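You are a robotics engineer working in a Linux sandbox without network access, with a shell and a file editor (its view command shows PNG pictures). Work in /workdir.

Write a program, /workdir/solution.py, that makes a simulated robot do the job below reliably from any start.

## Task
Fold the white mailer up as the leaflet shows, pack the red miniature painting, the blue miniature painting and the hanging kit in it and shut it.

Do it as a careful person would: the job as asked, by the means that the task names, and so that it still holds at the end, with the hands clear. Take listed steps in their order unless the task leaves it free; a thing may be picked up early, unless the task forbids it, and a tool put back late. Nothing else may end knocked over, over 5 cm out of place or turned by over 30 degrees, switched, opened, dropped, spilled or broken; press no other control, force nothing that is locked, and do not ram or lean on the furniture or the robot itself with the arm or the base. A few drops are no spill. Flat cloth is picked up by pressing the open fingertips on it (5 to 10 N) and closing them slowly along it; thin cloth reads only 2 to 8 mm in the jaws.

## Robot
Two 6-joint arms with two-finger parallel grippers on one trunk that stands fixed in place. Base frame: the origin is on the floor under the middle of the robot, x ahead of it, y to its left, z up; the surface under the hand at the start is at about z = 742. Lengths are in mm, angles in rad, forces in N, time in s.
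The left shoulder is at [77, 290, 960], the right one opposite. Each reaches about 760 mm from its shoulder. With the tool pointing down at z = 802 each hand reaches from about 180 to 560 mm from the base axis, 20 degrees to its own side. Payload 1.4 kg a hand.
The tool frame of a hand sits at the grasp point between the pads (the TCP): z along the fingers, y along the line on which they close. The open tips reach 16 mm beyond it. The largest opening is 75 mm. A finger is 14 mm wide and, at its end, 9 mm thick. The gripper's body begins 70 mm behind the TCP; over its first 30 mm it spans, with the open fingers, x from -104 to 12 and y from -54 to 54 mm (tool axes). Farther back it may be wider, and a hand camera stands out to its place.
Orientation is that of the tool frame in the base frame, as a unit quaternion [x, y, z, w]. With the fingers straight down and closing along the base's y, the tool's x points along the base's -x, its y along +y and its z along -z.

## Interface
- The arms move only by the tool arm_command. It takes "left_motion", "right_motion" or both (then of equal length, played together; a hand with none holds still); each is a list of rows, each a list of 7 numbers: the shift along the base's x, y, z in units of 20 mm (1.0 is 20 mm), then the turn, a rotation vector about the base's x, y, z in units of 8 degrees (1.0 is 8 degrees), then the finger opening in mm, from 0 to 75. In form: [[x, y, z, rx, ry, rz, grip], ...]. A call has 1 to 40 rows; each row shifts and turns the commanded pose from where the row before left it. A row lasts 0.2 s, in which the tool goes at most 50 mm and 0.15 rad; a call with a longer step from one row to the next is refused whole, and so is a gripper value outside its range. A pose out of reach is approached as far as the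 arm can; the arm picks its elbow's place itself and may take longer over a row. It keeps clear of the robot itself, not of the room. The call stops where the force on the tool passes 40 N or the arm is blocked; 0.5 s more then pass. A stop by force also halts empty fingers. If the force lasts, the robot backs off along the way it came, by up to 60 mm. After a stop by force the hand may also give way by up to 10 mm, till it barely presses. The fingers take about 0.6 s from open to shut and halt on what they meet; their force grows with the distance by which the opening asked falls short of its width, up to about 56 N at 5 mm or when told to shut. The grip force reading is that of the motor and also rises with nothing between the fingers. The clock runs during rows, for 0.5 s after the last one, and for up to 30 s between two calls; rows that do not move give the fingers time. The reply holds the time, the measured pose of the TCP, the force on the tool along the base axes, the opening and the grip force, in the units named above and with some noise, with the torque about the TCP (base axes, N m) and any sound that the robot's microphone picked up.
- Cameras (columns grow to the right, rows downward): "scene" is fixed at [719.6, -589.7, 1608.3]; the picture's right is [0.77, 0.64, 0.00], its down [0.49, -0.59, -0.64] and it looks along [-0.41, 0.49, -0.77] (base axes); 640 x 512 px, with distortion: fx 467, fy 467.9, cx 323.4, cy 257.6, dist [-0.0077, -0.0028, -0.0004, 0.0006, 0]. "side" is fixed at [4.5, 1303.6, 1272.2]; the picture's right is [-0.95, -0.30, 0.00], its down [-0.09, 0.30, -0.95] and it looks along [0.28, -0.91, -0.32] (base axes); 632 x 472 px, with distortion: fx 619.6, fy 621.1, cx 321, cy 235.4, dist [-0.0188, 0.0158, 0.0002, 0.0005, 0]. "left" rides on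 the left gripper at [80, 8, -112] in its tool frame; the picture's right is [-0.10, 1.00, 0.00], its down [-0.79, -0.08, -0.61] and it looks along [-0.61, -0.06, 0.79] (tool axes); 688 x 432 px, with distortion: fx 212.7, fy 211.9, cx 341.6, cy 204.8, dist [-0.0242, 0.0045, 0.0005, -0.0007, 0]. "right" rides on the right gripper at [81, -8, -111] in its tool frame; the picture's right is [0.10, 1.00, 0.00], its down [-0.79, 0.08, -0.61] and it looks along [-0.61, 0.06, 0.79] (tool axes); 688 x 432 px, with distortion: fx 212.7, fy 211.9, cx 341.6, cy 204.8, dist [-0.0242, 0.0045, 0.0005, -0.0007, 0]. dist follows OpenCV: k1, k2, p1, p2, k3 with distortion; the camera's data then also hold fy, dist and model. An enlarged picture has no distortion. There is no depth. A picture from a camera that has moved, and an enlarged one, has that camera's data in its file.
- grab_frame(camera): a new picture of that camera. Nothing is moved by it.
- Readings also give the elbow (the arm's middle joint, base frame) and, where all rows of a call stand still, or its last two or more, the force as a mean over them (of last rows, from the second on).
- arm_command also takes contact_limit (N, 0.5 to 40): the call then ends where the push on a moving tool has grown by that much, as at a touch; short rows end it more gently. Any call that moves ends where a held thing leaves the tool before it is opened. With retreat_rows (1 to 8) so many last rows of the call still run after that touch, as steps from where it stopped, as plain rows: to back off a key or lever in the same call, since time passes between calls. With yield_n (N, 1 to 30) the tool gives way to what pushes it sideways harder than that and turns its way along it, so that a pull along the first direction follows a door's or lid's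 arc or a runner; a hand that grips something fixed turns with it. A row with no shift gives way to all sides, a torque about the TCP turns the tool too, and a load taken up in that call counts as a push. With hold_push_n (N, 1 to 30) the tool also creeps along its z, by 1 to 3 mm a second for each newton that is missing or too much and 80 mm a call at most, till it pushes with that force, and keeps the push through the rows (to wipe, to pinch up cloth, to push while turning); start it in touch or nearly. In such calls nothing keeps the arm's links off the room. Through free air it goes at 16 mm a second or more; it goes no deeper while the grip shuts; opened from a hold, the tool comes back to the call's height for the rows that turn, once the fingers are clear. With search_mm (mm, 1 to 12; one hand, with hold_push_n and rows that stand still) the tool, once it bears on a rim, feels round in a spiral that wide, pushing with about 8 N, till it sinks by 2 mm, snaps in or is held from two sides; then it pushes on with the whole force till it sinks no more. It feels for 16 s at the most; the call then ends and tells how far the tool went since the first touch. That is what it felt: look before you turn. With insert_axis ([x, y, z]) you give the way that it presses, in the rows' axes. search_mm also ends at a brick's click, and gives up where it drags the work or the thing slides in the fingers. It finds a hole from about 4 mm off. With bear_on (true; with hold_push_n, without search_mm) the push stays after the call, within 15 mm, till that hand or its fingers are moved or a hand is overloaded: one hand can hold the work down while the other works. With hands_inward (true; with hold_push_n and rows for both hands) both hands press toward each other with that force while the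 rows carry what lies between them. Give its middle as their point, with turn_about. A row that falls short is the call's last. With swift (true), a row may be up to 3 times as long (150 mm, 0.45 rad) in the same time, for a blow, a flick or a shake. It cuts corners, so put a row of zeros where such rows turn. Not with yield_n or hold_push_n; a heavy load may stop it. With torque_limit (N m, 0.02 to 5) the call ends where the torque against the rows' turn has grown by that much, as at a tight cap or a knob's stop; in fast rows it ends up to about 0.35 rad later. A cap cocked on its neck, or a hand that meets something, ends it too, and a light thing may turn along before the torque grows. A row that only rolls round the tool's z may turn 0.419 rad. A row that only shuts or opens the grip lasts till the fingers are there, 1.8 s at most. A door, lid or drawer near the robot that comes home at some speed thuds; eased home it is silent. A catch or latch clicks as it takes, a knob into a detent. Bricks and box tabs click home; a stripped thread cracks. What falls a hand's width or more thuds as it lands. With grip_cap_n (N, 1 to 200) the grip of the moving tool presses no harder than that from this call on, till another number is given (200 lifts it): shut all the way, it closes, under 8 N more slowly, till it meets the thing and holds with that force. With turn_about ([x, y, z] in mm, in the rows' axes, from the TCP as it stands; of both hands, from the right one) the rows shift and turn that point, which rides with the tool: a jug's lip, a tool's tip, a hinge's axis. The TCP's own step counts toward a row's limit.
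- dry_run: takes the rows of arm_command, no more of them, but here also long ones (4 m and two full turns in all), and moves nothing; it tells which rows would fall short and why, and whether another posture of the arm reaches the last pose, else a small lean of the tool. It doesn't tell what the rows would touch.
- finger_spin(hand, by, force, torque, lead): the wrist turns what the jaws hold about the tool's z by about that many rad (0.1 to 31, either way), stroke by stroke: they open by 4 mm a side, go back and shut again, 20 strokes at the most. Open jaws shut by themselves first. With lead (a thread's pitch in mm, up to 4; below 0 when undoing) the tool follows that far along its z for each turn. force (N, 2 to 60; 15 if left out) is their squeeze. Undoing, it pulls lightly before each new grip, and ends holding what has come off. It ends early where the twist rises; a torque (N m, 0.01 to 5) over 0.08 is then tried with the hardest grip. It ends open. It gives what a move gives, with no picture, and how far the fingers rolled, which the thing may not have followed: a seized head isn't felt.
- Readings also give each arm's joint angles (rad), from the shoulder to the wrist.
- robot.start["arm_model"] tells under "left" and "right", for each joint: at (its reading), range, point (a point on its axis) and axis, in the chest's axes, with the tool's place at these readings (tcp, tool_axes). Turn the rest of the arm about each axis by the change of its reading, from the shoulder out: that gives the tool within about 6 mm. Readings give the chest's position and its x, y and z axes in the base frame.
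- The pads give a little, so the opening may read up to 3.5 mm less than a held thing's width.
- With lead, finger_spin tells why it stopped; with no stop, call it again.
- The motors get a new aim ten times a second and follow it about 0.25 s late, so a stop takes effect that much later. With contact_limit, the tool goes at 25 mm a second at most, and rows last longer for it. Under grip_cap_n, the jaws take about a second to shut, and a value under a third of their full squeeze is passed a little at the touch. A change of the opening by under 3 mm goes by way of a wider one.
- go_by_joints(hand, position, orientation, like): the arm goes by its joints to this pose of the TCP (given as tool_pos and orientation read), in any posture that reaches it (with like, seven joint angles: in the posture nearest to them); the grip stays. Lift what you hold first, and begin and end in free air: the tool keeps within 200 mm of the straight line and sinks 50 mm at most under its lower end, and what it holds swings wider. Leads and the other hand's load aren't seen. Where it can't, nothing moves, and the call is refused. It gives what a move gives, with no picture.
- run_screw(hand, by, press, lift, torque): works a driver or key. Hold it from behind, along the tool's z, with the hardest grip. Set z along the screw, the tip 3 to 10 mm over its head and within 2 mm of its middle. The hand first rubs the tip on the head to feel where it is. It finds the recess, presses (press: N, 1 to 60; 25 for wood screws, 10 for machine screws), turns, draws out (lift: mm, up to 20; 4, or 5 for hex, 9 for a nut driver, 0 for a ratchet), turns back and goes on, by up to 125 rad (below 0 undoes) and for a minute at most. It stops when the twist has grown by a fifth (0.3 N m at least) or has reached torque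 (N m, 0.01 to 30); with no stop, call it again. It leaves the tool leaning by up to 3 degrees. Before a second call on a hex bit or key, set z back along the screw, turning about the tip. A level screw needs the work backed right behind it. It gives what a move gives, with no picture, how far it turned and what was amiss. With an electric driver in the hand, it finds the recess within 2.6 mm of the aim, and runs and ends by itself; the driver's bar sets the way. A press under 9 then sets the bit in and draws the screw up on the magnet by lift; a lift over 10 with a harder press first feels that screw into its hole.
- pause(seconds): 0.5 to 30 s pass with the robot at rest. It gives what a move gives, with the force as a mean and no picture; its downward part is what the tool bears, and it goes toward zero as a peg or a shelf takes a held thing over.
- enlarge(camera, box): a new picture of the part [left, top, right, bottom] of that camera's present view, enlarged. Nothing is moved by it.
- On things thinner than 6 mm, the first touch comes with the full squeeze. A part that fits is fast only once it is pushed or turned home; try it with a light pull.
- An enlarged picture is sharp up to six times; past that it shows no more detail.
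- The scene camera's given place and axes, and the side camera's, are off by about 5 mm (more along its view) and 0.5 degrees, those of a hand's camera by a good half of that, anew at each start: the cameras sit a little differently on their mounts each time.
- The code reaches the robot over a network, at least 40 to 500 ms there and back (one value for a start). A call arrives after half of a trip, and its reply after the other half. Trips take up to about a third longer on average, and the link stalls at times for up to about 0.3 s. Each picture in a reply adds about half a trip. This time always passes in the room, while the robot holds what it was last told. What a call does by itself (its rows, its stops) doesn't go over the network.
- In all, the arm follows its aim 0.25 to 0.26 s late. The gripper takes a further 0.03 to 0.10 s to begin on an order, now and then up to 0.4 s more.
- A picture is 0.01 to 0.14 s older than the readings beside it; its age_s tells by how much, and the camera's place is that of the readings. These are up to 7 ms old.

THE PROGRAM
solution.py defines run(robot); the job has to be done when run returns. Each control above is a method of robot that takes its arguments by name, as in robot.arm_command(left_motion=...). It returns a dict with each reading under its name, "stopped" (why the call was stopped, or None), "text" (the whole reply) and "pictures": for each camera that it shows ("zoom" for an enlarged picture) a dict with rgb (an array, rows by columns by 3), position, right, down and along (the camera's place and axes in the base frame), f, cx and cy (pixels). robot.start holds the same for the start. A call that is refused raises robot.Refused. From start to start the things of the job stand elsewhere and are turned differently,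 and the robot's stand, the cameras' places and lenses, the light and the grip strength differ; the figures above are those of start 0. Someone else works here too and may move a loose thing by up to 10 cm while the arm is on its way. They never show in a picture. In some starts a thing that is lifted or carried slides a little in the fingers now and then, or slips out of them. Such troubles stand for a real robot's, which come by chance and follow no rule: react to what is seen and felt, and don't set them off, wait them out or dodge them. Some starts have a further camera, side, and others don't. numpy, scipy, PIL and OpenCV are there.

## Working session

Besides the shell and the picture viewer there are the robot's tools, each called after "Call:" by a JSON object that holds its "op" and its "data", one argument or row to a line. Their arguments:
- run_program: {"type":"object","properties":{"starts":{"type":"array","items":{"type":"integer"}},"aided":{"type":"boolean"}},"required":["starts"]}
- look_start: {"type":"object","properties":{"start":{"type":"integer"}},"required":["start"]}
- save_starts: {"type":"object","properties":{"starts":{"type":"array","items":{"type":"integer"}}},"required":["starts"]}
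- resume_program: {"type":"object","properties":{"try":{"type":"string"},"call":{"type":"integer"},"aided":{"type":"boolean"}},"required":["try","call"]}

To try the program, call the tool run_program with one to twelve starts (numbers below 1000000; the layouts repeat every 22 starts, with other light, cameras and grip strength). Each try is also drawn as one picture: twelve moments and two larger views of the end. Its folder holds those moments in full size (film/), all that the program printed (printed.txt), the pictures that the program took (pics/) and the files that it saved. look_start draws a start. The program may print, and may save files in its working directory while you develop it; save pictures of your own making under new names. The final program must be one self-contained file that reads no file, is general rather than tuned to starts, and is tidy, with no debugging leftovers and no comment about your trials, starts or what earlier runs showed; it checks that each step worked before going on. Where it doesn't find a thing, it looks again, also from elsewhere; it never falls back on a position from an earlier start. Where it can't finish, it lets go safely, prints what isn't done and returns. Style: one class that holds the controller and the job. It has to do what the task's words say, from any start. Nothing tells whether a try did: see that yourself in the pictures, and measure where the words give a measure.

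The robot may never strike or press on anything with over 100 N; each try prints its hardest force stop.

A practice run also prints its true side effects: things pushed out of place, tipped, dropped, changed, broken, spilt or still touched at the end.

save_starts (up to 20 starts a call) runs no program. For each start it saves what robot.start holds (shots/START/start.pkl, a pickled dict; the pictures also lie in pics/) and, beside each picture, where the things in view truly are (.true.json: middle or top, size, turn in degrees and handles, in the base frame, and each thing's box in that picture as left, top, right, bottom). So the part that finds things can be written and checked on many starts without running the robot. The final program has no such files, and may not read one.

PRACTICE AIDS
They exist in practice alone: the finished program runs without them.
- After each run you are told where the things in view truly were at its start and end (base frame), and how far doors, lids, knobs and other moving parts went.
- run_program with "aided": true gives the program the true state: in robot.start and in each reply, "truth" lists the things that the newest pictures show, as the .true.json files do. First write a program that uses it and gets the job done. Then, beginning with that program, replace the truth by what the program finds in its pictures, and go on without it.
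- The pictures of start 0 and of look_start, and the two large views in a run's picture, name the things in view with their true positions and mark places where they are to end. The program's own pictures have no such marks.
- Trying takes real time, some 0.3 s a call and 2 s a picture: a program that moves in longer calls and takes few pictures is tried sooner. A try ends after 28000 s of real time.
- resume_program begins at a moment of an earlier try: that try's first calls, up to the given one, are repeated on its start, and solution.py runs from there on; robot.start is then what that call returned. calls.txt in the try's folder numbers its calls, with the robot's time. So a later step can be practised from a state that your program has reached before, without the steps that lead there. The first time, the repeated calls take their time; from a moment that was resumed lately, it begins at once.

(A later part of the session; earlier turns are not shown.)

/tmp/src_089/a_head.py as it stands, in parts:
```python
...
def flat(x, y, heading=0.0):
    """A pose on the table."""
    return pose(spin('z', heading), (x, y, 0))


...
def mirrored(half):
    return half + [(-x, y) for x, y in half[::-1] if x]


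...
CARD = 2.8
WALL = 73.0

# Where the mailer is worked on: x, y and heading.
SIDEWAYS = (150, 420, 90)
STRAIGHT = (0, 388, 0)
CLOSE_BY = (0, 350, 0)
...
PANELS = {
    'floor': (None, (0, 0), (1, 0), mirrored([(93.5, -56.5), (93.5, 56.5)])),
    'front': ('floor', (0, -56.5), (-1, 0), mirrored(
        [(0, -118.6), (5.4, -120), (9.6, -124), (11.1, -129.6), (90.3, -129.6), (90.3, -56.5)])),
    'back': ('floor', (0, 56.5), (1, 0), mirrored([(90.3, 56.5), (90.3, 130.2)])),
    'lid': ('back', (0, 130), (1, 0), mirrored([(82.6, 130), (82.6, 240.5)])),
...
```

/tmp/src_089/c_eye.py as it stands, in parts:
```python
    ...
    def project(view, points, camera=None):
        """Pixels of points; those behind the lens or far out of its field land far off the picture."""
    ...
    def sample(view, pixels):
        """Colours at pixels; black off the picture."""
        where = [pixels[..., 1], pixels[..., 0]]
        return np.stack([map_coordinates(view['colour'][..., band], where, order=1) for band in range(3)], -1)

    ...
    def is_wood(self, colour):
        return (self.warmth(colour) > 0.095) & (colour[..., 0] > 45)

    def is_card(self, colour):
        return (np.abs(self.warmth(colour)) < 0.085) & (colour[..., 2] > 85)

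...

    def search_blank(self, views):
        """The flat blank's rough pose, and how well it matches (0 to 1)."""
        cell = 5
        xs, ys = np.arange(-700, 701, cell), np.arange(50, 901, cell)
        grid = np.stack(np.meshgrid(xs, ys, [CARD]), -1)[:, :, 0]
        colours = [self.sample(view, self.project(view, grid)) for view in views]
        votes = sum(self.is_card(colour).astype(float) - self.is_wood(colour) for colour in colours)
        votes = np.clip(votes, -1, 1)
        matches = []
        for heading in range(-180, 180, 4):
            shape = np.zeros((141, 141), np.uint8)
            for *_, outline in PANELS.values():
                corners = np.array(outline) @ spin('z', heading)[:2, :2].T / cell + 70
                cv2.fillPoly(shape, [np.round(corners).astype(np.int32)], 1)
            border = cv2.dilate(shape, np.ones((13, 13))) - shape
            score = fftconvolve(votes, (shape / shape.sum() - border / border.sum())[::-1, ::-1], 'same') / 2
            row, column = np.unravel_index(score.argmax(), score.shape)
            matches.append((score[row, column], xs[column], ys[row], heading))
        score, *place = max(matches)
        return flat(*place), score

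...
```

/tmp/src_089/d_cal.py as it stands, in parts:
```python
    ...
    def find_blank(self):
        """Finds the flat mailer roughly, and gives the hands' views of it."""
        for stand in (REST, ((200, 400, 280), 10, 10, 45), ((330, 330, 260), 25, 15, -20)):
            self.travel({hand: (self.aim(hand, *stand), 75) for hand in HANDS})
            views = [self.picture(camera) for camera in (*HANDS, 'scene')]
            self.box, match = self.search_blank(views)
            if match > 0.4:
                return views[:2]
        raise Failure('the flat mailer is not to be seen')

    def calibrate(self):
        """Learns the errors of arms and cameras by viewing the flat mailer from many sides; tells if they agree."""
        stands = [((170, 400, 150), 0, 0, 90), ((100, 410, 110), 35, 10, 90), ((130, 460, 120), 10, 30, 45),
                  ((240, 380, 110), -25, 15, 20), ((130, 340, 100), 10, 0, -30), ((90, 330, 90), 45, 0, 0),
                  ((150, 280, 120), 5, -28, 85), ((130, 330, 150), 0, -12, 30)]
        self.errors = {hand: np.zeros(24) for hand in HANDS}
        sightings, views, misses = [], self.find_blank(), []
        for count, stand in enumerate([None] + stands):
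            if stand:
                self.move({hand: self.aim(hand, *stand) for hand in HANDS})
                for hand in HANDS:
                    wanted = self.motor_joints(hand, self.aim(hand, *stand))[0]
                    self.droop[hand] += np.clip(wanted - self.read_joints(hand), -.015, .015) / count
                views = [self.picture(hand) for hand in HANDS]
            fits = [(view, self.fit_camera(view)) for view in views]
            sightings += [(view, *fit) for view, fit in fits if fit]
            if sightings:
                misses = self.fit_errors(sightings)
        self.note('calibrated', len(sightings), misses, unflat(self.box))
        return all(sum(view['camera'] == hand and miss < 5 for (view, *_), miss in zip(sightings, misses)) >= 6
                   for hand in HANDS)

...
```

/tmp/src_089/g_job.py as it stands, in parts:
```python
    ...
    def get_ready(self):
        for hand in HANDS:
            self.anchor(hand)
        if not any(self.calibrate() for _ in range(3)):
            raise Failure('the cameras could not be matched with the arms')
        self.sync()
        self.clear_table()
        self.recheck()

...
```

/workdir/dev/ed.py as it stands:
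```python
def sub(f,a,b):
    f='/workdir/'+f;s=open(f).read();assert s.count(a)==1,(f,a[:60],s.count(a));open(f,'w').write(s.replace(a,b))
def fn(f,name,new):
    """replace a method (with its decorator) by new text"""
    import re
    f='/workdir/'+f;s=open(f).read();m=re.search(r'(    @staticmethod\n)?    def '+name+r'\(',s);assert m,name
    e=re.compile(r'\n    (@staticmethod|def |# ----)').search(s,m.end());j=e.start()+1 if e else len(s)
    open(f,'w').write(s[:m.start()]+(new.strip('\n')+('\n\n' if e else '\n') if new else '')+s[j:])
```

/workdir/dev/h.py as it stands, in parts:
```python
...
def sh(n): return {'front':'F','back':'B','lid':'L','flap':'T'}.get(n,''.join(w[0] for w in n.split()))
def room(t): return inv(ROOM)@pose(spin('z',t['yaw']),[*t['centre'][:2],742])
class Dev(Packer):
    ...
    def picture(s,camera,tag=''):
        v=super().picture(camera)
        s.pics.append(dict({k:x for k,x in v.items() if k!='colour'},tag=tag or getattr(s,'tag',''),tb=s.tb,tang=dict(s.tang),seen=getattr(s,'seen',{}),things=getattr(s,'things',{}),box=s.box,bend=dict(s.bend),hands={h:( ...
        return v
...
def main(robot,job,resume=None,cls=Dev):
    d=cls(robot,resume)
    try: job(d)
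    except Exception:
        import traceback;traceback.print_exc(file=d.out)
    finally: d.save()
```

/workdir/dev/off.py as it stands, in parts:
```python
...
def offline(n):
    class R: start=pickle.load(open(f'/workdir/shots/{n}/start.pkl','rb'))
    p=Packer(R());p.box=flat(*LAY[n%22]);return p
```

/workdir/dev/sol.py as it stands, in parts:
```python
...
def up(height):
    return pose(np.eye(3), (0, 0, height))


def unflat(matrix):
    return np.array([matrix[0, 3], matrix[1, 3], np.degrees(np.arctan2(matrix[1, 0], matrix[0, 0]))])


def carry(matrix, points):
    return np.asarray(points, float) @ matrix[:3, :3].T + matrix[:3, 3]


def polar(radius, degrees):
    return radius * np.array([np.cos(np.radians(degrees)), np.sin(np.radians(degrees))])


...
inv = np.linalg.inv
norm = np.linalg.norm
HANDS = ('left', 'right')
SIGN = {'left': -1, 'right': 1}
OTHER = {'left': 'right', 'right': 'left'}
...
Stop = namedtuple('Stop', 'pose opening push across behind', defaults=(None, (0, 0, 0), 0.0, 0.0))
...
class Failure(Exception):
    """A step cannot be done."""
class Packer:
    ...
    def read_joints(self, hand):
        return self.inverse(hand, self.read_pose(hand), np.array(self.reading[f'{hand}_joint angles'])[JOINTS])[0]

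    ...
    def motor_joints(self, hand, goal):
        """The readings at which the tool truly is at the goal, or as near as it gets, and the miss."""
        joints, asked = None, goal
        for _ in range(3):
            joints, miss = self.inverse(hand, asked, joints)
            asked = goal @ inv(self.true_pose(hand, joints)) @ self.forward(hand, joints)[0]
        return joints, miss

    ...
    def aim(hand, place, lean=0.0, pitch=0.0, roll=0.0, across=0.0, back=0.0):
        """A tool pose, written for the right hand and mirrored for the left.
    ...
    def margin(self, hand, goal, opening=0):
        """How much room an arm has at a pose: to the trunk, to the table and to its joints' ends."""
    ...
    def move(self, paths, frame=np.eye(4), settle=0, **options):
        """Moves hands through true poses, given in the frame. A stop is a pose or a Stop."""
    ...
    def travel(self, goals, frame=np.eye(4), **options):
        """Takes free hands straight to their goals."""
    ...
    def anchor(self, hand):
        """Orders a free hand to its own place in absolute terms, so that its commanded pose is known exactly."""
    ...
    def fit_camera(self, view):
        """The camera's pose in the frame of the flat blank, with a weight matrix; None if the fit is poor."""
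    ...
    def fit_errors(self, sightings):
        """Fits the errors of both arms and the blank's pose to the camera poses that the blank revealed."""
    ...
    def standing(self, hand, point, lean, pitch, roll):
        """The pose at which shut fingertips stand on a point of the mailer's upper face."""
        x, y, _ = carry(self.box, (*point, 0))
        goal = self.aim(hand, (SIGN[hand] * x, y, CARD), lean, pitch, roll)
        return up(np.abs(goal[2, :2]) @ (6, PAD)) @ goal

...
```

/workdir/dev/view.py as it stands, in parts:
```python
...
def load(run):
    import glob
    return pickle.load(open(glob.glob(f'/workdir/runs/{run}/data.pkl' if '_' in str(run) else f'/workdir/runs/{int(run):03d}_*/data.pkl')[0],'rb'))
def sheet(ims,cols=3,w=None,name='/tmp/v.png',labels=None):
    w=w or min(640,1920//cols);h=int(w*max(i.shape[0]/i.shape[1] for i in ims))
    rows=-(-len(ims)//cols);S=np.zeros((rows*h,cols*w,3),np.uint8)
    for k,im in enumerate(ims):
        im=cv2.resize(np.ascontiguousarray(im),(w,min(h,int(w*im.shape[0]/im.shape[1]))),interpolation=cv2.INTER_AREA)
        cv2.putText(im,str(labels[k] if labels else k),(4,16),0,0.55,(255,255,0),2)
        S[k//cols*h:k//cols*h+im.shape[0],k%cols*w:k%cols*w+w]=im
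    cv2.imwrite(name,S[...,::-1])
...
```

Call:
{"op": "run_program", "data": {
  "starts": [4,18],
  "aided": true
}}

```text
start 4: the program ran to its end; ended at 43 s after 20 calls; force stops 0; side effects: none; picture: runs/090_start4/film.png
truly, at the start (base frame, mm): white mailer middle [469.0, -7.0, 744.0], turned -89.0 degrees; red miniature painting middle [316.0, 238.0, 750.0], turned -133.0 degrees; white mailer inside top [473.0, -7.0, 745.0], turned -89.0 degrees; blue miniature painting middle [259.0, 93.0, 750.0], turned 147.0 degrees; hanging kit middle [468.0, -373.0, 750.0], turned 128.0 degrees; white mailer left front ear middle [376.0, 106.0, 744.0], turned to 0.5 degrees (shut 90.0, open 0.0); white mailer right front ear middle [379.0, -124.0, 743.0], turned to 0.3 degrees (shut 90.0, open 0.0); white mailer left wall top middle [466.0, 163.0, 744.0], turned to 0.4 degrees (shut 90.0, open 0.0); white mailer left inner wall middle [466.0, 202.0, 744.0], turned to 0.4 degrees (shut 90.0, open 0.0); white mailer left outer wall middle [467.0, 123.0, 744.0], turned to -0.0 degrees (shut 90.0, open 0.0); white mailer front wall middle [376.0, -9.0, 744.0], turned to 0.0 degrees (shut 90.0, open 0.0); white mailer right outer wall middle [471.0, -137.0, 743.0], turned to 0.1 degrees (shut 90.0, open 0.0); white mailer right wall top middle [472.0, -177.0, 743.0], turned to 0.0 degrees (shut 90.0, open 0.0); white mailer right inner wall middle [472.0, -216.0, 743.0], turned to 0.1 degrees (shut 90.0, open 0.0); white mailer left back ear middle [559.0, 109.0, 744.0], turned to 0.2 degrees (shut 90.0, open 0.0); white mailer right back ear middle [562.0, -121.0, 744.0], turned to 0.4 degrees (shut 90.0, open 0.0)
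truly, at the end (base frame, mm): white mailer middle [481.0, 5.0, 744.0], turned -79.0 degrees; red miniature painting middle [316.0, 238.0, 750.0], turned -133.0 degrees; white mailer inside top [485.0, 6.0, 745.0], turned -79.0 degrees; blue miniature painting middle [259.0, 93.0, 750.0], turned 147.0 degrees; hanging kit middle [468.0, -373.0, 750.0], turned 128.0 degrees; white mailer left inner wall middle [441.0, 210.0, 745.0], turned to 0.4 degrees (shut 90.0, open 0.0); white mailer left wall top middle [448.0, 172.0, 744.0], turned to 0.5 degrees (shut 90.0, open 0.0); white mailer right front ear middle [413.0, -125.0, 744.0], turned to -0.4 degrees (shut 90.0, open 0.0); white mailer left outer wall middle [456.0, 133.0, 744.0], turned to 0.2 degrees (shut 90.0, open 0.0); white mailer left front ear middle [369.0, 101.0, 744.0], turned to 0.5 degrees (shut 90.0, open 0.0); white mailer right inner wall middle [521.0, -200.0, 744.0], turned to 0.0 degrees (shut 90.0, open 0.0); white mailer right wall top middle [513.0, -162.0, 744.0], turned to -0.0 degrees (shut 90.0, open 0.0); white mailer right outer wall middle [506.0, -122.0, 744.0], turned to -0.1 degrees (shut 90.0, open 0.0); white mailer left back ear middle [549.0, 136.0, 744.0], turned to 0.4 degrees (shut 90.0, open 0.0); white mailer front wall middle [390.0, -13.0, 744.0], turned to 0.0 degrees (shut 90.0, open 0.0); white mailer right back ear middle [593.0, -90.0, 744.0], turned to 0.2 degrees (shut 90.0, open 0.0)
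truly, parts that move: white mailer left front ear turns from 90 (shut) to 0 (open) degrees: 0.5 at the start, 0.3 to 0.7 on the way, 0.5 at the end; white mailer right front ear turns from 90 (shut) to 0 (open) degrees: 0.3 at the start, -0.6 to 0.6 on the way, -0.4 at the end; white mailer left wall top turns from 90 (shut) to 0 (open) degrees: 0.4 at the start, 0.4 to 0.5 on the way, 0.5 at the end; white mailer left inner wall turns from 90 (shut) to 0 (open) degrees: 0.4 at the start, 0.4 to 0.4 on the way, 0.4 at the end; white mailer left outer wall turns from 90 (shut) to 0 (open) degrees: -0 at the start, -0 to 0.4 on the way, 0.2 at the end; white mailer front wall turns from 90 (shut) to 0 (open) degrees: 0 at the start, 0 to 0.1 on the way, 0 at the end; white mailer right outer wall turns from 90 (shut) to 0 (open) degrees: 0.1 at the start, -0.3 to 0.4 on the way, -0.1 at the end; white mailer right wall top turns from 90 (shut) to 0 (open) degrees: 0 at the start, -0.1 to 0 on the way, -0 at the end

start 18: the program ran to its end; ended at 46 s after 22 calls; force stops 0; side effects: none; picture: runs/090_start18/film.png
truly, at the start (base frame, mm): white mailer middle [413.0, 9.0, 744.0], turned -85.0 degrees; red miniature painting middle [258.0, 377.0, 750.0], turned 145.0 degrees; white mailer inside top [417.0, 9.0, 745.0], turned -85.0 degrees; blue miniature painting middle [290.0, 258.0, 750.0], turned 162.0 degrees; hanging kit middle [423.0, -422.0, 750.0], turned -80.0 degrees; white mailer right front ear middle [333.0, -114.0, 744.0], turned to 0.4 degrees (shut 90.0, open 0.0); white mailer left inner wall middle [394.0, 217.0, 744.0], turned to 0.0 degrees (shut 90.0, open 0.0); white mailer left wall top middle [398.0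, 178.0, 744.0], turned to -0.0 degrees (shut 90.0, open 0.0); white mailer front wall middle [321.0, 1.0, 744.0], turned to 0.2 degrees (shut 90.0, open 0.0); white mailer left outer wall middle [402.0, 139.0, 744.0], turned to 0.0 degrees (shut 90.0, open 0.0); white mailer right outer wall middle [425.0, -120.0, 744.0], turned to -0.0 degrees (shut 90.0, open 0.0); white mailer left front ear middle [312.0, 115.0, 744.0], turned to 0.3 degrees (shut 90.0, open 0.0); white mailer right wall top middle [429.0, -160.0, 744.0], turned to 0.0 degrees (shut 90.0, open 0.0); white mailer right inner wall middle [433.0, -199.0, 744.0], turned to 0.1 degrees (shut 90.0, open 0.0); white mailer left back ear middle [494.0, 132.0, 744.0], turned to 0.5 degrees (shut 90.0, open 0.0); white mailer right back ear middle [515.0, -97.0, 744.0], turned to 0.3 degrees (shut 90.0, open 0.0)
truly, at the end (base frame, mm): white mailer middle [421.0, 8.0, 744.0], turned -86.0 degrees; red miniature painting middle [258.0, 377.0, 750.0], turned 145.0 degrees; white mailer inside top [425.0, 8.0, 745.0], turned -86.0 degrees; blue miniature painting middle [290.0, 258.0, 750.0], turned 162.0 degrees; hanging kit middle [423.0, -422.0, 750.0], turned -80.0 degrees; white mailer left inner wall middle [405.0, 216.0, 744.0], turned to 0.0 degrees (shut 90.0, open 0.0); white mailer left wall top middle [408.0, 177.0, 744.0], turned to -0.0 degrees (shut 90.0, open 0.0); white mailer right inner wall middle [437.0, -201.0, 744.0], turned to 0.1 degrees (shut 90.0, open 0.0); white mailer left outer wall middle [411.0, 137.0, 744.0], turned to 0.1 degrees (shut 90.0, open 0.0); white mailer right wall top middle [434.0, -162.0, 744.0], turned to 0.0 degrees (shut 90.0, open 0.0); white mailer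 left front ear middle [321.0, 115.0, 744.0], turned to 0.3 degrees (shut 90.0, open 0.0); white mailer right front ear middle [339.0, -114.0, 744.0], turned to 0.4 degrees (shut 90.0, open 0.0); white mailer right outer wall middle [431.0, -122.0, 744.0], turned to 0.0 degrees (shut 90.0, open 0.0); white mailer left back ear middle [503.0, 130.0, 744.0], turned to 0.5 degrees (shut 90.0, open 0.0); white mailer right back ear middle [521.0, -100.0, 744.0], turned to 0.3 degrees (shut 90.0, open 0.0); white mailer front wall middle [329.0, 0.0, 744.0], turned to 0.2 degrees (shut 90.0, open 0.0)
truly, parts that move: white mailer right front ear turns from 90 (shut) to 0 (open) degrees: 0.4 at the start, 0.4 to 0.4 on the way, 0.4 at the end; white mailer left inner wall turns from 90 (shut) to 0 (open) degrees: 0 at the start, 0 to 0 on the way, 0 at the end; white mailer left wall top turns from 90 (shut) to 0 (open) degrees: -0 at the start, -0 to -0 on the way, -0 at the end; white mailer front wall turns from 90 (shut) to 0 (open) degrees: 0.2 at the start, 0.2 to 0.2 on the way, 0.2 at the end; white mailer left outer wall turns from 90 (shut) to 0 (open) degrees: 0 at the start, 0 to 0.1 on the way, 0.1 at the end; white mailer right outer wall turns from 90 (shut) to 0 (open) degrees: -0 at the start, -0 to -0 on the way, 0 at the end; white mailer left front ear turns from 90 (shut) to 0 (open) degrees: 0.3 at the start, 0.3 to 0.3 on the way, 0.3 at the end; white mailer right wall top turns from 90 (shut) to 0 (open) degrees: 0 at the start, 0 to 0 on the way, 0 at the end
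```

```bash
cd /workdir; cat runs/090_start4/log.txt runs/090_start18/log.txt | cut -c1-330; python3 - <<'EOF'
import sys;sys.path.insert(0,'/workdir/dev')
from view import *
ims=[];lab=[]
for s in (4,18):
    for i,p in enumerate(load(f'090_start{s}')['pics']):
        if p['camera'] in('z','scenez','sidez'): ims.append(p['rgb']);lab.append(f'{s} {p["tag"]}')
sheet(ims,4,480,labels=lab)
EOF
```

```text
0 1.8 [  8. 471.   2.] None {'lfe': 0.3, 'rfe': 0.4, 'lt': 0.4, 'li': 0.4, 'lbe': 0.3}
a 4.8 [  8. 474.   3.] {'name': 'leaflet', 'centre': [736.0, 282.0, 875.0], 'size': [420.0, 193.0, 265.0], 'yaw': -87.0, 'tilt': 0, 'foot_top_z': [742.0, 1007.0]} {'lfe': 0.6, 'rfe': 0.4, 'lt': 0.4, 'li': 0.4, 'lo': 0.3, 'lbe': 0.3, 'B': 0.4, 'L': 1.2, 'T': -0.5}
a place is out of reach of the left hand
b 4.8 [  8. 474.   3.] {'name': 'leaflet', 'centre': [735.0, 283.0, 875.0], 'size': [420.0, 193.0, 265.0], 'yaw': -87.0, 'tilt': 0, 'foot_top_z': [742.0, 1007.0]} {'lfe': 0.5, 'rfe': 0.4, 'lt': 0.4, 'li': 0.4, 'lbe': 0.3, 'B': 0.4, 'L': 1.3, 'T': -0.5}
    #6 scene L=1? | dM [0.2 6.  3. ] 
    #7 side L=1? | dM [0.2 6.  3. ] 
p 20.8 [  7. 490.   9.] None {'lfe': 0.3, 'rfe': -0.6, 'lt': 0.5, 'li': 0.4, 'lbe': 0.3, 'rbe': -0.6, 'B': 0.4, 'L': 1.2, 'T': -0.5}
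p 31.8 [  1. 485.  10.] None {'lfe': 0.3, 'rfe': -0.5, 'lt': 0.5, 'li': 0.4, 'lbe': 0.3, 'rbe': -0.4, 'B': 0.4, 'L': 1.2, 'T': -0.5}
p 42.8 [ -5. 481.  11.] None {'lfe': 0.3, 'rfe': -0.4, 'lt': 0.5, 'li': 0.4, 'lo': 0.3, 'lbe': 0.4, 'rbe': -0.6, 'B': 0.4, 'L': 1.2, 'T': -0.5}
0 1.9 [ -9. 413.   5.] None {'rfe': 0.4, 'lfe': 0.3, 'lbe': 0.5, 'rbe': 0.3}
a 4.3 [ -9. 413.   5.] None {'rfe': 0.4, 'lfe': 0.3, 'lbe': 0.5, 'rbe': 0.3, 'lw': -1.0, 'L': 4.1}
b 7.8 [ -9. 413.   5.] None {'rfe': 0.4, 'lfe': 0.3, 'lbe': 0.5, 'rbe': 0.3, 'lw': -1.0, 'L': 4.1}
    #6 scene lw=-1 L=4? | dM [ 1.7  7.9 -1. ] 
    #7 side lw=-1 L=4? | dM [ 1.7  7.9 -1. ] 
p 23.5 [ -8. 421.   4.] None {'rfe': 0.4, 'lfe': 0.3, 'lbe': 0.5, 'rbe': 0.3, 'lw': -1.0, 'L': 4.0}
p 34.4 [ -8. 421.   4.] None {'rfe': 0.4, 'lfe': 0.3, 'lbe': 0.5, 'rbe': 0.3, 'lw': -1.0, 'L': 4.0}
p 45.3 [ -8. 421.   4.] None {'rfe': 0.4, 'lfe': 0.3, 'lbe': 0.5, 'rbe': 0.3, 'lw': -1.0, 'L': 4.0}
```

View /tmp/v.png

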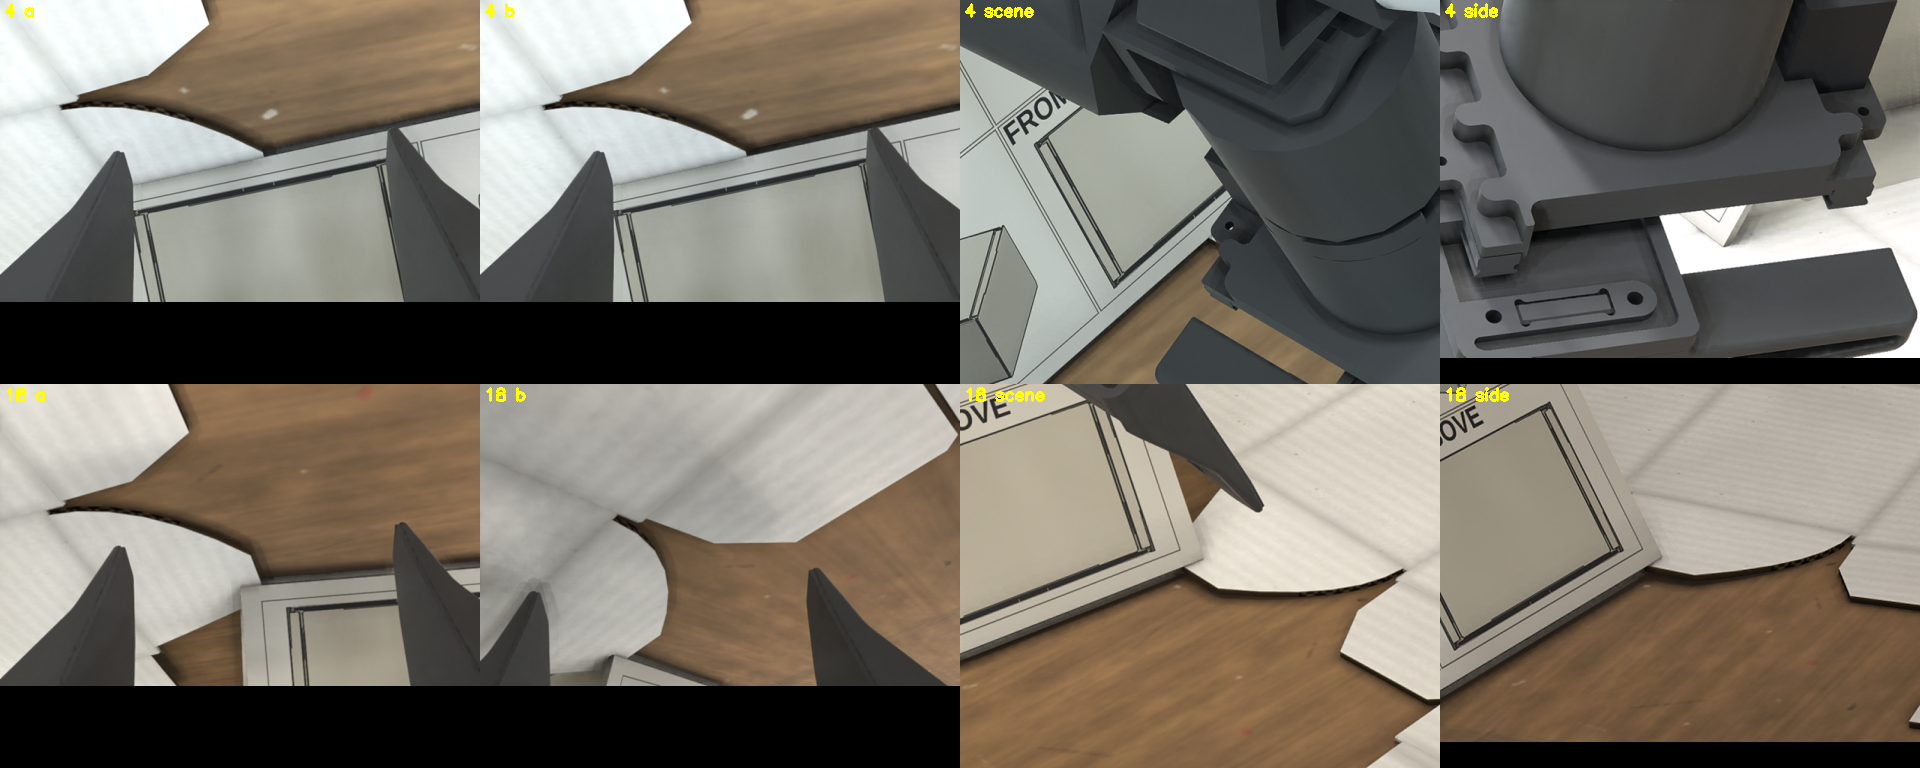

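```bash
cd /workdir; cat dev/ed.py; cat > /tmp/e1.py <<'EOF'
import sys;sys.path.insert(0,'/workdir/dev')
from ed import *
sub('src/a_head.py',"""WALL = 73.0
""","""WALL = 73.0
LEAFLET = (420, 193)  # width and depth of the leaflet's stand
CELL = 5
TABLE = np.stack(np.meshgrid(np.arange(-800, 801, CELL), np.arange(50, 901, CELL), [CARD]), -1)[:, :, 0]
""")
fn('src/c_eye.py','search_blank','''    def table_map(self, views):
        """The table cell by cell: 1 where the views show card, -1 where they show wood."""
        colours = [self.sample(view, self.project(view, TABLE)) for view in views]
        return np.clip(sum(self.is_card(colour).astype(float) - self.is_wood(colour) for colour in colours), -1, 1)

    @staticmethod
    def stencil(outlines, frame, shape):
        cells = np.zeros(shape, np.uint8)
        for outline in outlines:
            cv2.fillPoly(cells, [np.round((outline @ frame[:2, :2].T + frame[:2, 3]) / CELL).astype(np.int32)], 1)
        return cells

    def search(self, table, outlines, headings, open_side=()):
        """Where a map shows card of a shape with wood round it, but for an open side, and how well (0 to 1)."""
        matches = []
        for heading in headings:
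            shape, unknown = (self.stencil(part, flat(70 * CELL, 70 * CELL, heading), (141, 141))
                              for part in (outlines, open_side))
            border = (cv2.dilate(shape, np.ones((13, 13))) - shape) * (1 - unknown)
            score = fftconvolve(table, (shape / shape.sum() - border / border.sum())[::-1, ::-1], 'same') / 2
            matches.append((score.max(), *TABLE.reshape(-1, 3)[score.argmax(), :2], heading))
        score, *place = max(matches)
        return flat(*place), score

    def search_blank(self, views):
        return self.search(self.table_map(views), [outline for *_, outline in PANELS.values()], range(-180, 180, 4))

    def search_leaflet(self, views):
        """The middle of the leaflet's lower edge, with y pointing behind it, and how well it matches."""
        corner, half = flat(*-TABLE[0, 0, :2]), LEAFLET[0] / 2
        blank = self.stencil([outline for *_, outline in PANELS.values()], corner @ self.box, TABLE.shape[:2])
        table = self.table_map(views) * (1 - cv2.dilate(blank, np.ones((3, 3)))) * (TABLE[..., 1] < 830)
        return self.search(table, [mirrored([(half, 0), (half, 25)])], range(-60, 61, 2),
                           [mirrored([(half + 50, 15), (half + 50, 80)])])
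''')
sub('src/d_cal.py',"self.box, match = self.search_blank(views)","self.box, match = self.search_blank(views)")
EOF
python3 /tmp/e1.py; cd dev; python3 mk.py; sed -n 1,40p off.py
```

```text
def sub(f,a,b):
    f='/workdir/'+f;s=open(f).read();assert s.count(a)==1,(f,a[:60],s.count(a));open(f,'w').write(s.replace(a,b))
def fn(f,name,new):
    """replace a method (with its decorator) by new text"""
    import re
    f='/workdir/'+f;s=open(f).read();m=re.search(r'(    @staticmethod\n)?    def '+name+r'\(',s);assert m,name
    e=re.compile(r'\n    (@staticmethod|def |# ----)').search(s,m.end());j=e.start()+1 if e else len(s)
    open(f,'w').write(s[:m.start()]+(new.strip('\n')+('\n\n' if e else '\n') if new else '')+s[j:])
import sys; sys.path.insert(0,'/workdir/dev')
from sol import *
import pickle
np.set_printoptions(precision=1,suppress=True,linewidth=170)
LAY=dict(enumerate([(20,410,-65),(-16,373,-11),(37,421,39),(122,451,98),(7,469,1),(175,412,73),(86,425,3),(31,417,-56),(-11,463,-49),(39,394,-8),(-164,415,-41),(-12,418,-14),(36,367,144),(42,454,-50),(-118,402,82),(68,415,22),(49,402,-45),(-80,456,61),(-9,413,5),(56,489,-34),(53,463,-29),(56,391,14)]))
def offline(n):
    class R: start=pickle.load(open(f'/workdir/shots/{n}/start.pkl','rb'))
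    p=Packer(R());p.box=flat(*LAY[n%22]);return p
```

```bash
cd /workdir; cat > /tmp/e2.py <<'EOF'
import sys;sys.path.insert(0,'/workdir/dev')
from ed import *
fn('src/d_cal.py','calibrate','''    def view_blank(self, stands):
        """Learns the errors of arms and cameras by viewing the flat mailer; gives the views that agree with them."""
        self.errors = {hand: np.zeros(24) for hand in HANDS}
        sightings, views, misses = [], self.find_blank(), []
        for count, stand in enumerate([None] + stands):
            if stand:
                self.move({hand: self.aim(hand, *stand) for hand in HANDS})
                for hand in HANDS:
                    wanted = self.motor_joints(hand, self.aim(hand, *stand))[0]
                    self.droop[hand] += np.clip(wanted - self.read_joints(hand), -.015, .015) / count
                views = [self.picture(hand) for hand in HANDS]
            fits = [(view, self.fit_camera(view)) for view in views]
            sightings += [(view, *fit) for view, fit in fits if fit]
            if sightings:
                misses = self.fit_errors(sightings)
        self.note('calibrated', len(sightings), misses, unflat(self.box))
        return [dict(view, pose=self.box @ camera, miss=miss) for (view, camera, _), miss in zip(sightings, misses)]

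    def calibrate(self):
        """Views the flat mailer from many sides, and tells whether arms and cameras then agree."""
        views = self.view_blank([((170, 400, 150), 0, 0, 90), ((100, 410, 110), 35, 10, 90), ((130, 460, 120), 10, 30, 45),
                                 ((240, 380, 110), -25, 15, 20), ((130, 340, 100), 10, 0, -30), ((90, 330, 90), 45, 0, 0),
                                 ((150, 280, 120), 5, -28, 85), ((130, 330, 150), 0, -12, 30)])
        return all(sum(view['camera'] == hand and view['miss'] < 5 for view in views) >= 6 for hand in HANDS)

    def caught(self, leaflet, margin):
        """The points of the flat mailer's rims that lie within the leaflet's stand, in the stand's frame."""
        points = carry(inv(leaflet) @ self.box, self.rim_point)[:, :2]
        return points[(np.abs(points - (0, LEAFLET[1] / 2)) < np.array(LEAFLET) / 2 + margin).all(1)]

    def draw_out(self, leaflet):
        """One hand's fingertips bar the leaflet's way while the other's, standing on the mailer, slide it out."""
        points = self.caught(leaflet, 8)
        along = points[points[:, 1] < points[:, 1].min() + 15, 0].mean()
        side, way = np.sign(along), np.array([0, -1.])
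        hand = 'left' if side > 0 else 'right'
        way = next(way for length in range(20, 400, 5) for way in [polar(length, 35 * side - 90)]
                   if not len(self.caught(leaflet @ flat(*-way), 15)))
        way = leaflet[:2, :2] @ way * min(1, 90 / norm(way))
        x, y, _ = carry(leaflet, (side * min(abs(along), LEAFLET[0] / 2 - 18), -8, 0))
        bar = self.aim(hand, (SIGN[hand] * x, y, 24), 15, 45, 90)
        goal = self.standing(OTHER[hand], (side * 50, 0), 0, 0, 45)
        self.note('draw', way, along, (x, y))
        self.travel({hand: (bar @ up(-50), 0), OTHER[hand]: (up(25) @ goal, 0)})
        self.move({hand: bar, OTHER[hand]: up(8) @ goal}, settle=1)
        self.note('barred')
        self.move({OTHER[hand]: [up(-6) @ goal, Stop(goal, None, (0, 0, -18))]}, step=8)
        self.note('pressed')
        pull = (*way * 9 / norm(way), -18)
        for share in (0, .33, .66, 1):
            self.move({OTHER[hand]: [Stop(flat(*way * share) @ goal, None, pull)]}, step=10)
            self.note('drawn')
        self.move({OTHER[hand]: [flat(*way) @ goal, up(60) @ flat(*way) @ goal], hand: up(30) @ bar @ up(-70)})

    def free_blank(self):
        """Makes sure that no part of the flat mailer is caught under the leaflet's stand."""
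        for _ in range(5):
            leaflet, match = self.search_leaflet(self.view_blank([((190, 430, 200), -5, 25, 0)])[-2:])
            self.note('leaflet', unflat(leaflet), match, len(self.caught(leaflet, 4)))
            if match < 0.45 or not len(self.caught(leaflet, 4)):
                return
            self.draw_out(leaflet)
        raise Failure('the mailer is caught under the leaflet')
''')
sub('src/g_job.py',"""            self.anchor(hand)
""","""            self.anchor(hand)
        self.free_blank()
""")
EOF
python3 /tmp/e2.py; cd dev; python3 mk.py; cat > ../solution.py <<'EOF'
import sys; sys.path.insert(0,'/workdir/dev')
from h import *
class D(Dev):
    def tr(s,tag=''):
        L=s.things.get('leaflet')
        if L:
            P=room(L)@flat(0,-96.5);print('      true leaflet',unflat(P),L['tilt'])
        print('      ',tag,s.reading['time'],'true box',unflat(s.tb),{sh(k):v for k,v in s.tang.items() if abs(v)>.8})
    def note(s,*w):
        super().note(*w)
        if w[0]=='leaflet': s.tr()
def run(robot): main(robot,job,cls=D)
def job(d):
    d.K=dict(X=(-60,120,20),size=600)
    d.BLIND=1
    for h in HANDS: d.anchor(h)
    d.free_blank()
    d.picture('scene');d.tr()
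EOF
cat > /tmp/t.py <<'EOF'
import sys;sys.path.insert(0,'/workdir/dev')
from off import *
import time
for n,L in ((4,flat(-282,736,3)@flat(0,-96.5)),):
    p=offline(n)
    print(len(p.caught(L,8)))
    for st in [(15,45,90),(15,45,0),(10,35,90),(20,55,90),(15,45,60)]:
        bar=p.aim('left',(105,645,24),*st);print(st,p.margin('left',bar),p.margin('left',bar@up(-50)))
    print(p.margin('left',p.aim('left',(190,430,200),-5,25,0)),p.margin('right',p.standing('right',(50,0),0,0,45)),p.margin('right',flat(50,-70)@p.standing('right',(50,0),0,0,45)))
EOF
python3 /tmp/t.py
```

```text
63
(15, 45, 90) 43.62511126598166 77.77574636059262
(15, 45, 0) 33.35840648245487 67.50904157706583
(10, 35, 90) 61.426126092285116 101.76149029786505
(20, 55, 90) 25.634224490668373 52.58350172545619
(15, 45, 60) 41.638932456894906 75.78956755150587
107.8022019483711 53.793821544312934 87.8
```

Call:
{"op": "run_program", "data": {
  "starts": [4,18],
  "aided": true
}}

```text
start 4: the program ran to its end; ended at 138 s after 82 calls; force stops 19, the hardest at 40 N; side effects: none; picture: runs/091_start4/film.png
truly, at the start (base frame, mm): white mailer middle [469.0, -7.0, 744.0], turned -89.0 degrees; red miniature painting middle [316.0, 238.0, 750.0], turned -133.0 degrees; white mailer inside top [473.0, -7.0, 745.0], turned -89.0 degrees; blue miniature painting middle [259.0, 93.0, 750.0], turned 147.0 degrees; hanging kit middle [468.0, -373.0, 750.0], turned 128.0 degrees; white mailer left front ear middle [376.0, 106.0, 744.0], turned to 0.5 degrees (shut 90.0, open 0.0); white mailer right front ear middle [379.0, -124.0, 743.0], turned to 0.3 degrees (shut 90.0, open 0.0); white mailer left wall top middle [466.0, 163.0, 744.0], turned to 0.4 degrees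 (shut 90.0, open 0.0); white mailer left inner wall middle [466.0, 202.0, 744.0], turned to 0.4 degrees (shut 90.0, open 0.0); white mailer left outer wall middle [467.0, 123.0, 744.0], turned to -0.0 degrees (shut 90.0, open 0.0); white mailer front wall middle [376.0, -9.0, 744.0], turned to 0.0 degrees (shut 90.0, open 0.0); white mailer right outer wall middle [471.0, -137.0, 743.0], turned to 0.1 degrees (shut 90.0, open 0.0); white mailer right wall top middle [472.0, -177.0, 743.0], turned to 0.0 degrees (shut 90.0, open 0.0); white mailer right inner wall middle [472.0, -216.0, 743.0], turned to 0.1 degrees (shut 90.0, open 0.0); white mailer left back ear middle [559.0, 109.0, 744.0], turned to 0.2 degrees (shut 90.0, open 0.0); white mailer right back ear middle [562.0, -121.0, 744.0], turned to 0.4 degrees (shut 90.0, open 0.0)
truly, at the end (base frame, mm): white mailer middle [454.0, -125.0, 744.0], turned -65.0 degrees; red miniature painting middle [316.0, 238.0, 750.0], turned -133.0 degrees; white mailer inside top [457.0, -123.0, 746.0], turned -65.0 degrees; blue miniature painting middle [256.0, 95.0, 750.0], turned 148.0 degrees; hanging kit middle [468.0, -373.0, 750.0], turned 128.0 degrees; leaflet middle [600.0, 233.0, 875.0], turned -73.0 degrees; white mailer front wall middle [369.0, -164.0, 745.0], turned to 0.1 degrees (shut 90.0, open 0.0); white mailer right front ear middle [419.0, -268.0, 745.0], turned to -0.7 degrees (shut 90.0, open 0.0); white mailer right outer wall middle [508.0, -243.0, 745.0], turned to -0.4 degrees (shut 90.0, open 0.0); white mailer right wall top middle [525.0, -279.0, 745.0], turned to -0.4 degrees (shut 90.0, open 0.0); white mailer left inner wall middle [366.0, 65.0, 744.0], turned to 0.2 degrees (shut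 90.0, open 0.0); white mailer back wall middle [538.0, -86.0, 744.0], turned to 0.2 degrees (shut 90.0, open 0.0); white mailer right back ear middle [585.0, -191.0, 745.0], turned to -0.6 degrees (shut 90.0, open 0.0); white mailer left front ear middle [322.0, -59.0, 744.0], turned to 0.9 degrees (shut 90.0, open 0.0); white mailer left wall top middle [383.0, 29.0, 744.0], turned to 0.3 degrees (shut 90.0, open 0.0); white mailer right inner wall middle [541.0, -315.0, 745.0], turned to -0.4 degrees (shut 90.0, open 0.0)
truly, parts that move: white mailer left front ear turns from 90 (shut) to 0 (open) degrees: 0.5 at the start, 0.3 to 1.1 on the way, 0.9 at the end; white mailer right front ear turns from 90 (shut) to 0 (open) degrees: 0.3 at the start, -0.7 to 0.5 on the way, -0.7 at the end; white mailer left wall top turns from 90 (shut) to 0 (open) degrees: 0.4 at the start, 0.3 to 0.5 on the way, 0.3 at the end; white mailer left inner wall turns from 90 (shut) to 0 (open) degrees: 0.4 at the start, 0.1 to 0.5 on the way, 0.2 at the end; white mailer left outer wall turns from 90 (shut) to 0 (open) degrees: -0 at the start, -0 to 0.9 on the way, 0.5 at the end; white mailer front wall turns from 90 (shut) to 0 (open) degrees: 0 at the start, -0.1 to 0.3 on the way, 0.1 at the end; white mailer right outer wall turns from 90 (shut) to 0 (open) degrees: 0.1 at the start, -0.8 to 0.5 on the way, -0.4 at the end; white mailer right wall top turns from 90 (shut) to 0 (open) degrees: 0 at the start, -0.4 to 0.1 on the way, -0.4 at the end

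start 18: the program ran to its end; ended at 13 s after 10 calls; force stops 0; side effects: none; picture: runs/091_start18/film.png
truly, at the start (base frame, mm): white mailer middle [413.0, 9.0, 744.0], turned -85.0 degrees; red miniature painting middle [258.0, 377.0, 750.0], turned 145.0 degrees; white mailer inside top [417.0, 9.0, 745.0], turned -85.0 degrees; blue miniature painting middle [290.0, 258.0, 750.0], turned 162.0 degrees; hanging kit middle [423.0, -422.0, 750.0], turned -80.0 degrees; white mailer right front ear middle [333.0, -114.0, 744.0], turned to 0.4 degrees (shut 90.0, open 0.0); white mailer left inner wall middle [394.0, 217.0, 744.0], turned to 0.0 degrees (shut 90.0, open 0.0); white mailer left wall top middle [398.0, 178.0, 744.0], turned to -0.0 degrees (shut 90.0, open 0.0); white mailer front wall middle [321.0, 1.0, 744.0], turned to 0.2 degrees (shut 90.0, open 0.0); white mailer left outer wall middle [402.0, 139.0, 744.0], turned to 0.0 degrees (shut 90.0, open 0.0); white mailer right outer wall middle [425.0, -120.0, 744.0], turned to -0.0 degrees (shut 90.0, open 0.0); white mailer left front ear middle [312.0, 115.0, 744.0], turned to 0.3 degrees (shut 90.0, open 0.0); white mailer right wall top middle [429.0, -160.0, 744.0], turned to 0.0 degrees (shut 90.0, open 0.0); white mailer right inner wall middle [433.0, -199.0, 744.0], turned to 0.1 degrees (shut 90.0, open 0.0); white mailer left back ear middle [494.0, 132.0, 744.0], turned to 0.5 degrees (shut 90.0, open 0.0); white mailer right back ear middle [515.0, -97.0, 744.0], turned to 0.3 degrees (shut 90.0, open 0.0)
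truly, at the end (base frame, mm): white mailer middle [413.0, 9.0, 744.0], turned -85.0 degrees; red miniature painting middle [258.0, 377.0, 750.0], turned 145.0 degrees; white mailer inside top [417.0, 9.0, 745.0], turned -85.0 degrees; blue miniature painting middle [290.0, 258.0, 750.0], turned 162.0 degrees; hanging kit middle [423.0, -422.0, 750.0], turned -80.0 degrees; white mailer right inner wall middle [433.0, -199.0, 744.0], turned to 0.1 degrees (shut 90.0, open 0.0); white mailer right wall top middle [429.0, -160.0, 744.0], turned to 0.0 degrees (shut 90.0, open 0.0); white mailer left wall top middle [398.0, 178.0, 744.0], turned to -0.0 degrees (shut 90.0, open 0.0); white mailer left inner wall middle [394.0, 217.0, 744.0], turned to 0.0 degrees (shut 90.0, open 0.0); white mailer left outer wall middle [402.0, 139.0, 744.0], turned to 0.0 degrees (shut 90.0, open 0.0); white mailer right outer wall middle [425.0, -120.0, 744.0], turned to -0.0 degrees (shut 90.0, open 0.0); white mailer left back ear middle [494.0, 132.0, 744.0], turned to 0.5 degrees (shut 90.0, open 0.0); white mailer right front ear middle [333.0, -114.0, 744.0], turned to 0.4 degrees (shut 90.0, open 0.0); white mailer right back ear middle [515.0, -97.0, 744.0], turned to 0.3 degrees (shut 90.0, open 0.0); white mailer left front ear middle [312.0, 115.0, 744.0], turned to 0.3 degrees (shut 90.0, open 0.0); white mailer left lid wing middle [587.0, 135.0, 747.0], turned to -1.0 degrees (shut 90.0, open 0.0)
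truly, parts that move: white mailer right front ear turns from 90 (shut) to 0 (open) degrees: 0.4 at the start, 0.4 to 0.4 on the way, 0.4 at the end; white mailer left inner wall turns from 90 (shut) to 0 (open) degrees: 0 at the start, 0 to 0 on the way, 0 at the end; white mailer left wall top turns from 90 (shut) to 0 (open) degrees: -0 at the start, -0 to -0 on the way, -0 at the end; white mailer front wall turns from 90 (shut) to 0 (open) degrees: 0.2 at the start, 0.2 to 0.2 on the way, 0.2 at the end; white mailer left outer wall turns from 90 (shut) to 0 (open) degrees: 0 at the start, 0 to 0 on the way, 0 at the end; white mailer right outer wall turns from 90 (shut) to 0 (open) degrees: -0 at the start, -0 to -0 on the way, -0 at the end; white mailer left front ear turns from 90 (shut) to 0 (open) degrees: 0.3 at the start, 0.3 to 0.3 on the way, 0.3 at the end; white mailer right wall top turns from 90 (shut) to 0 (open) degrees: 0 at the start, 0 to 0 on the way, 0 at the end
```

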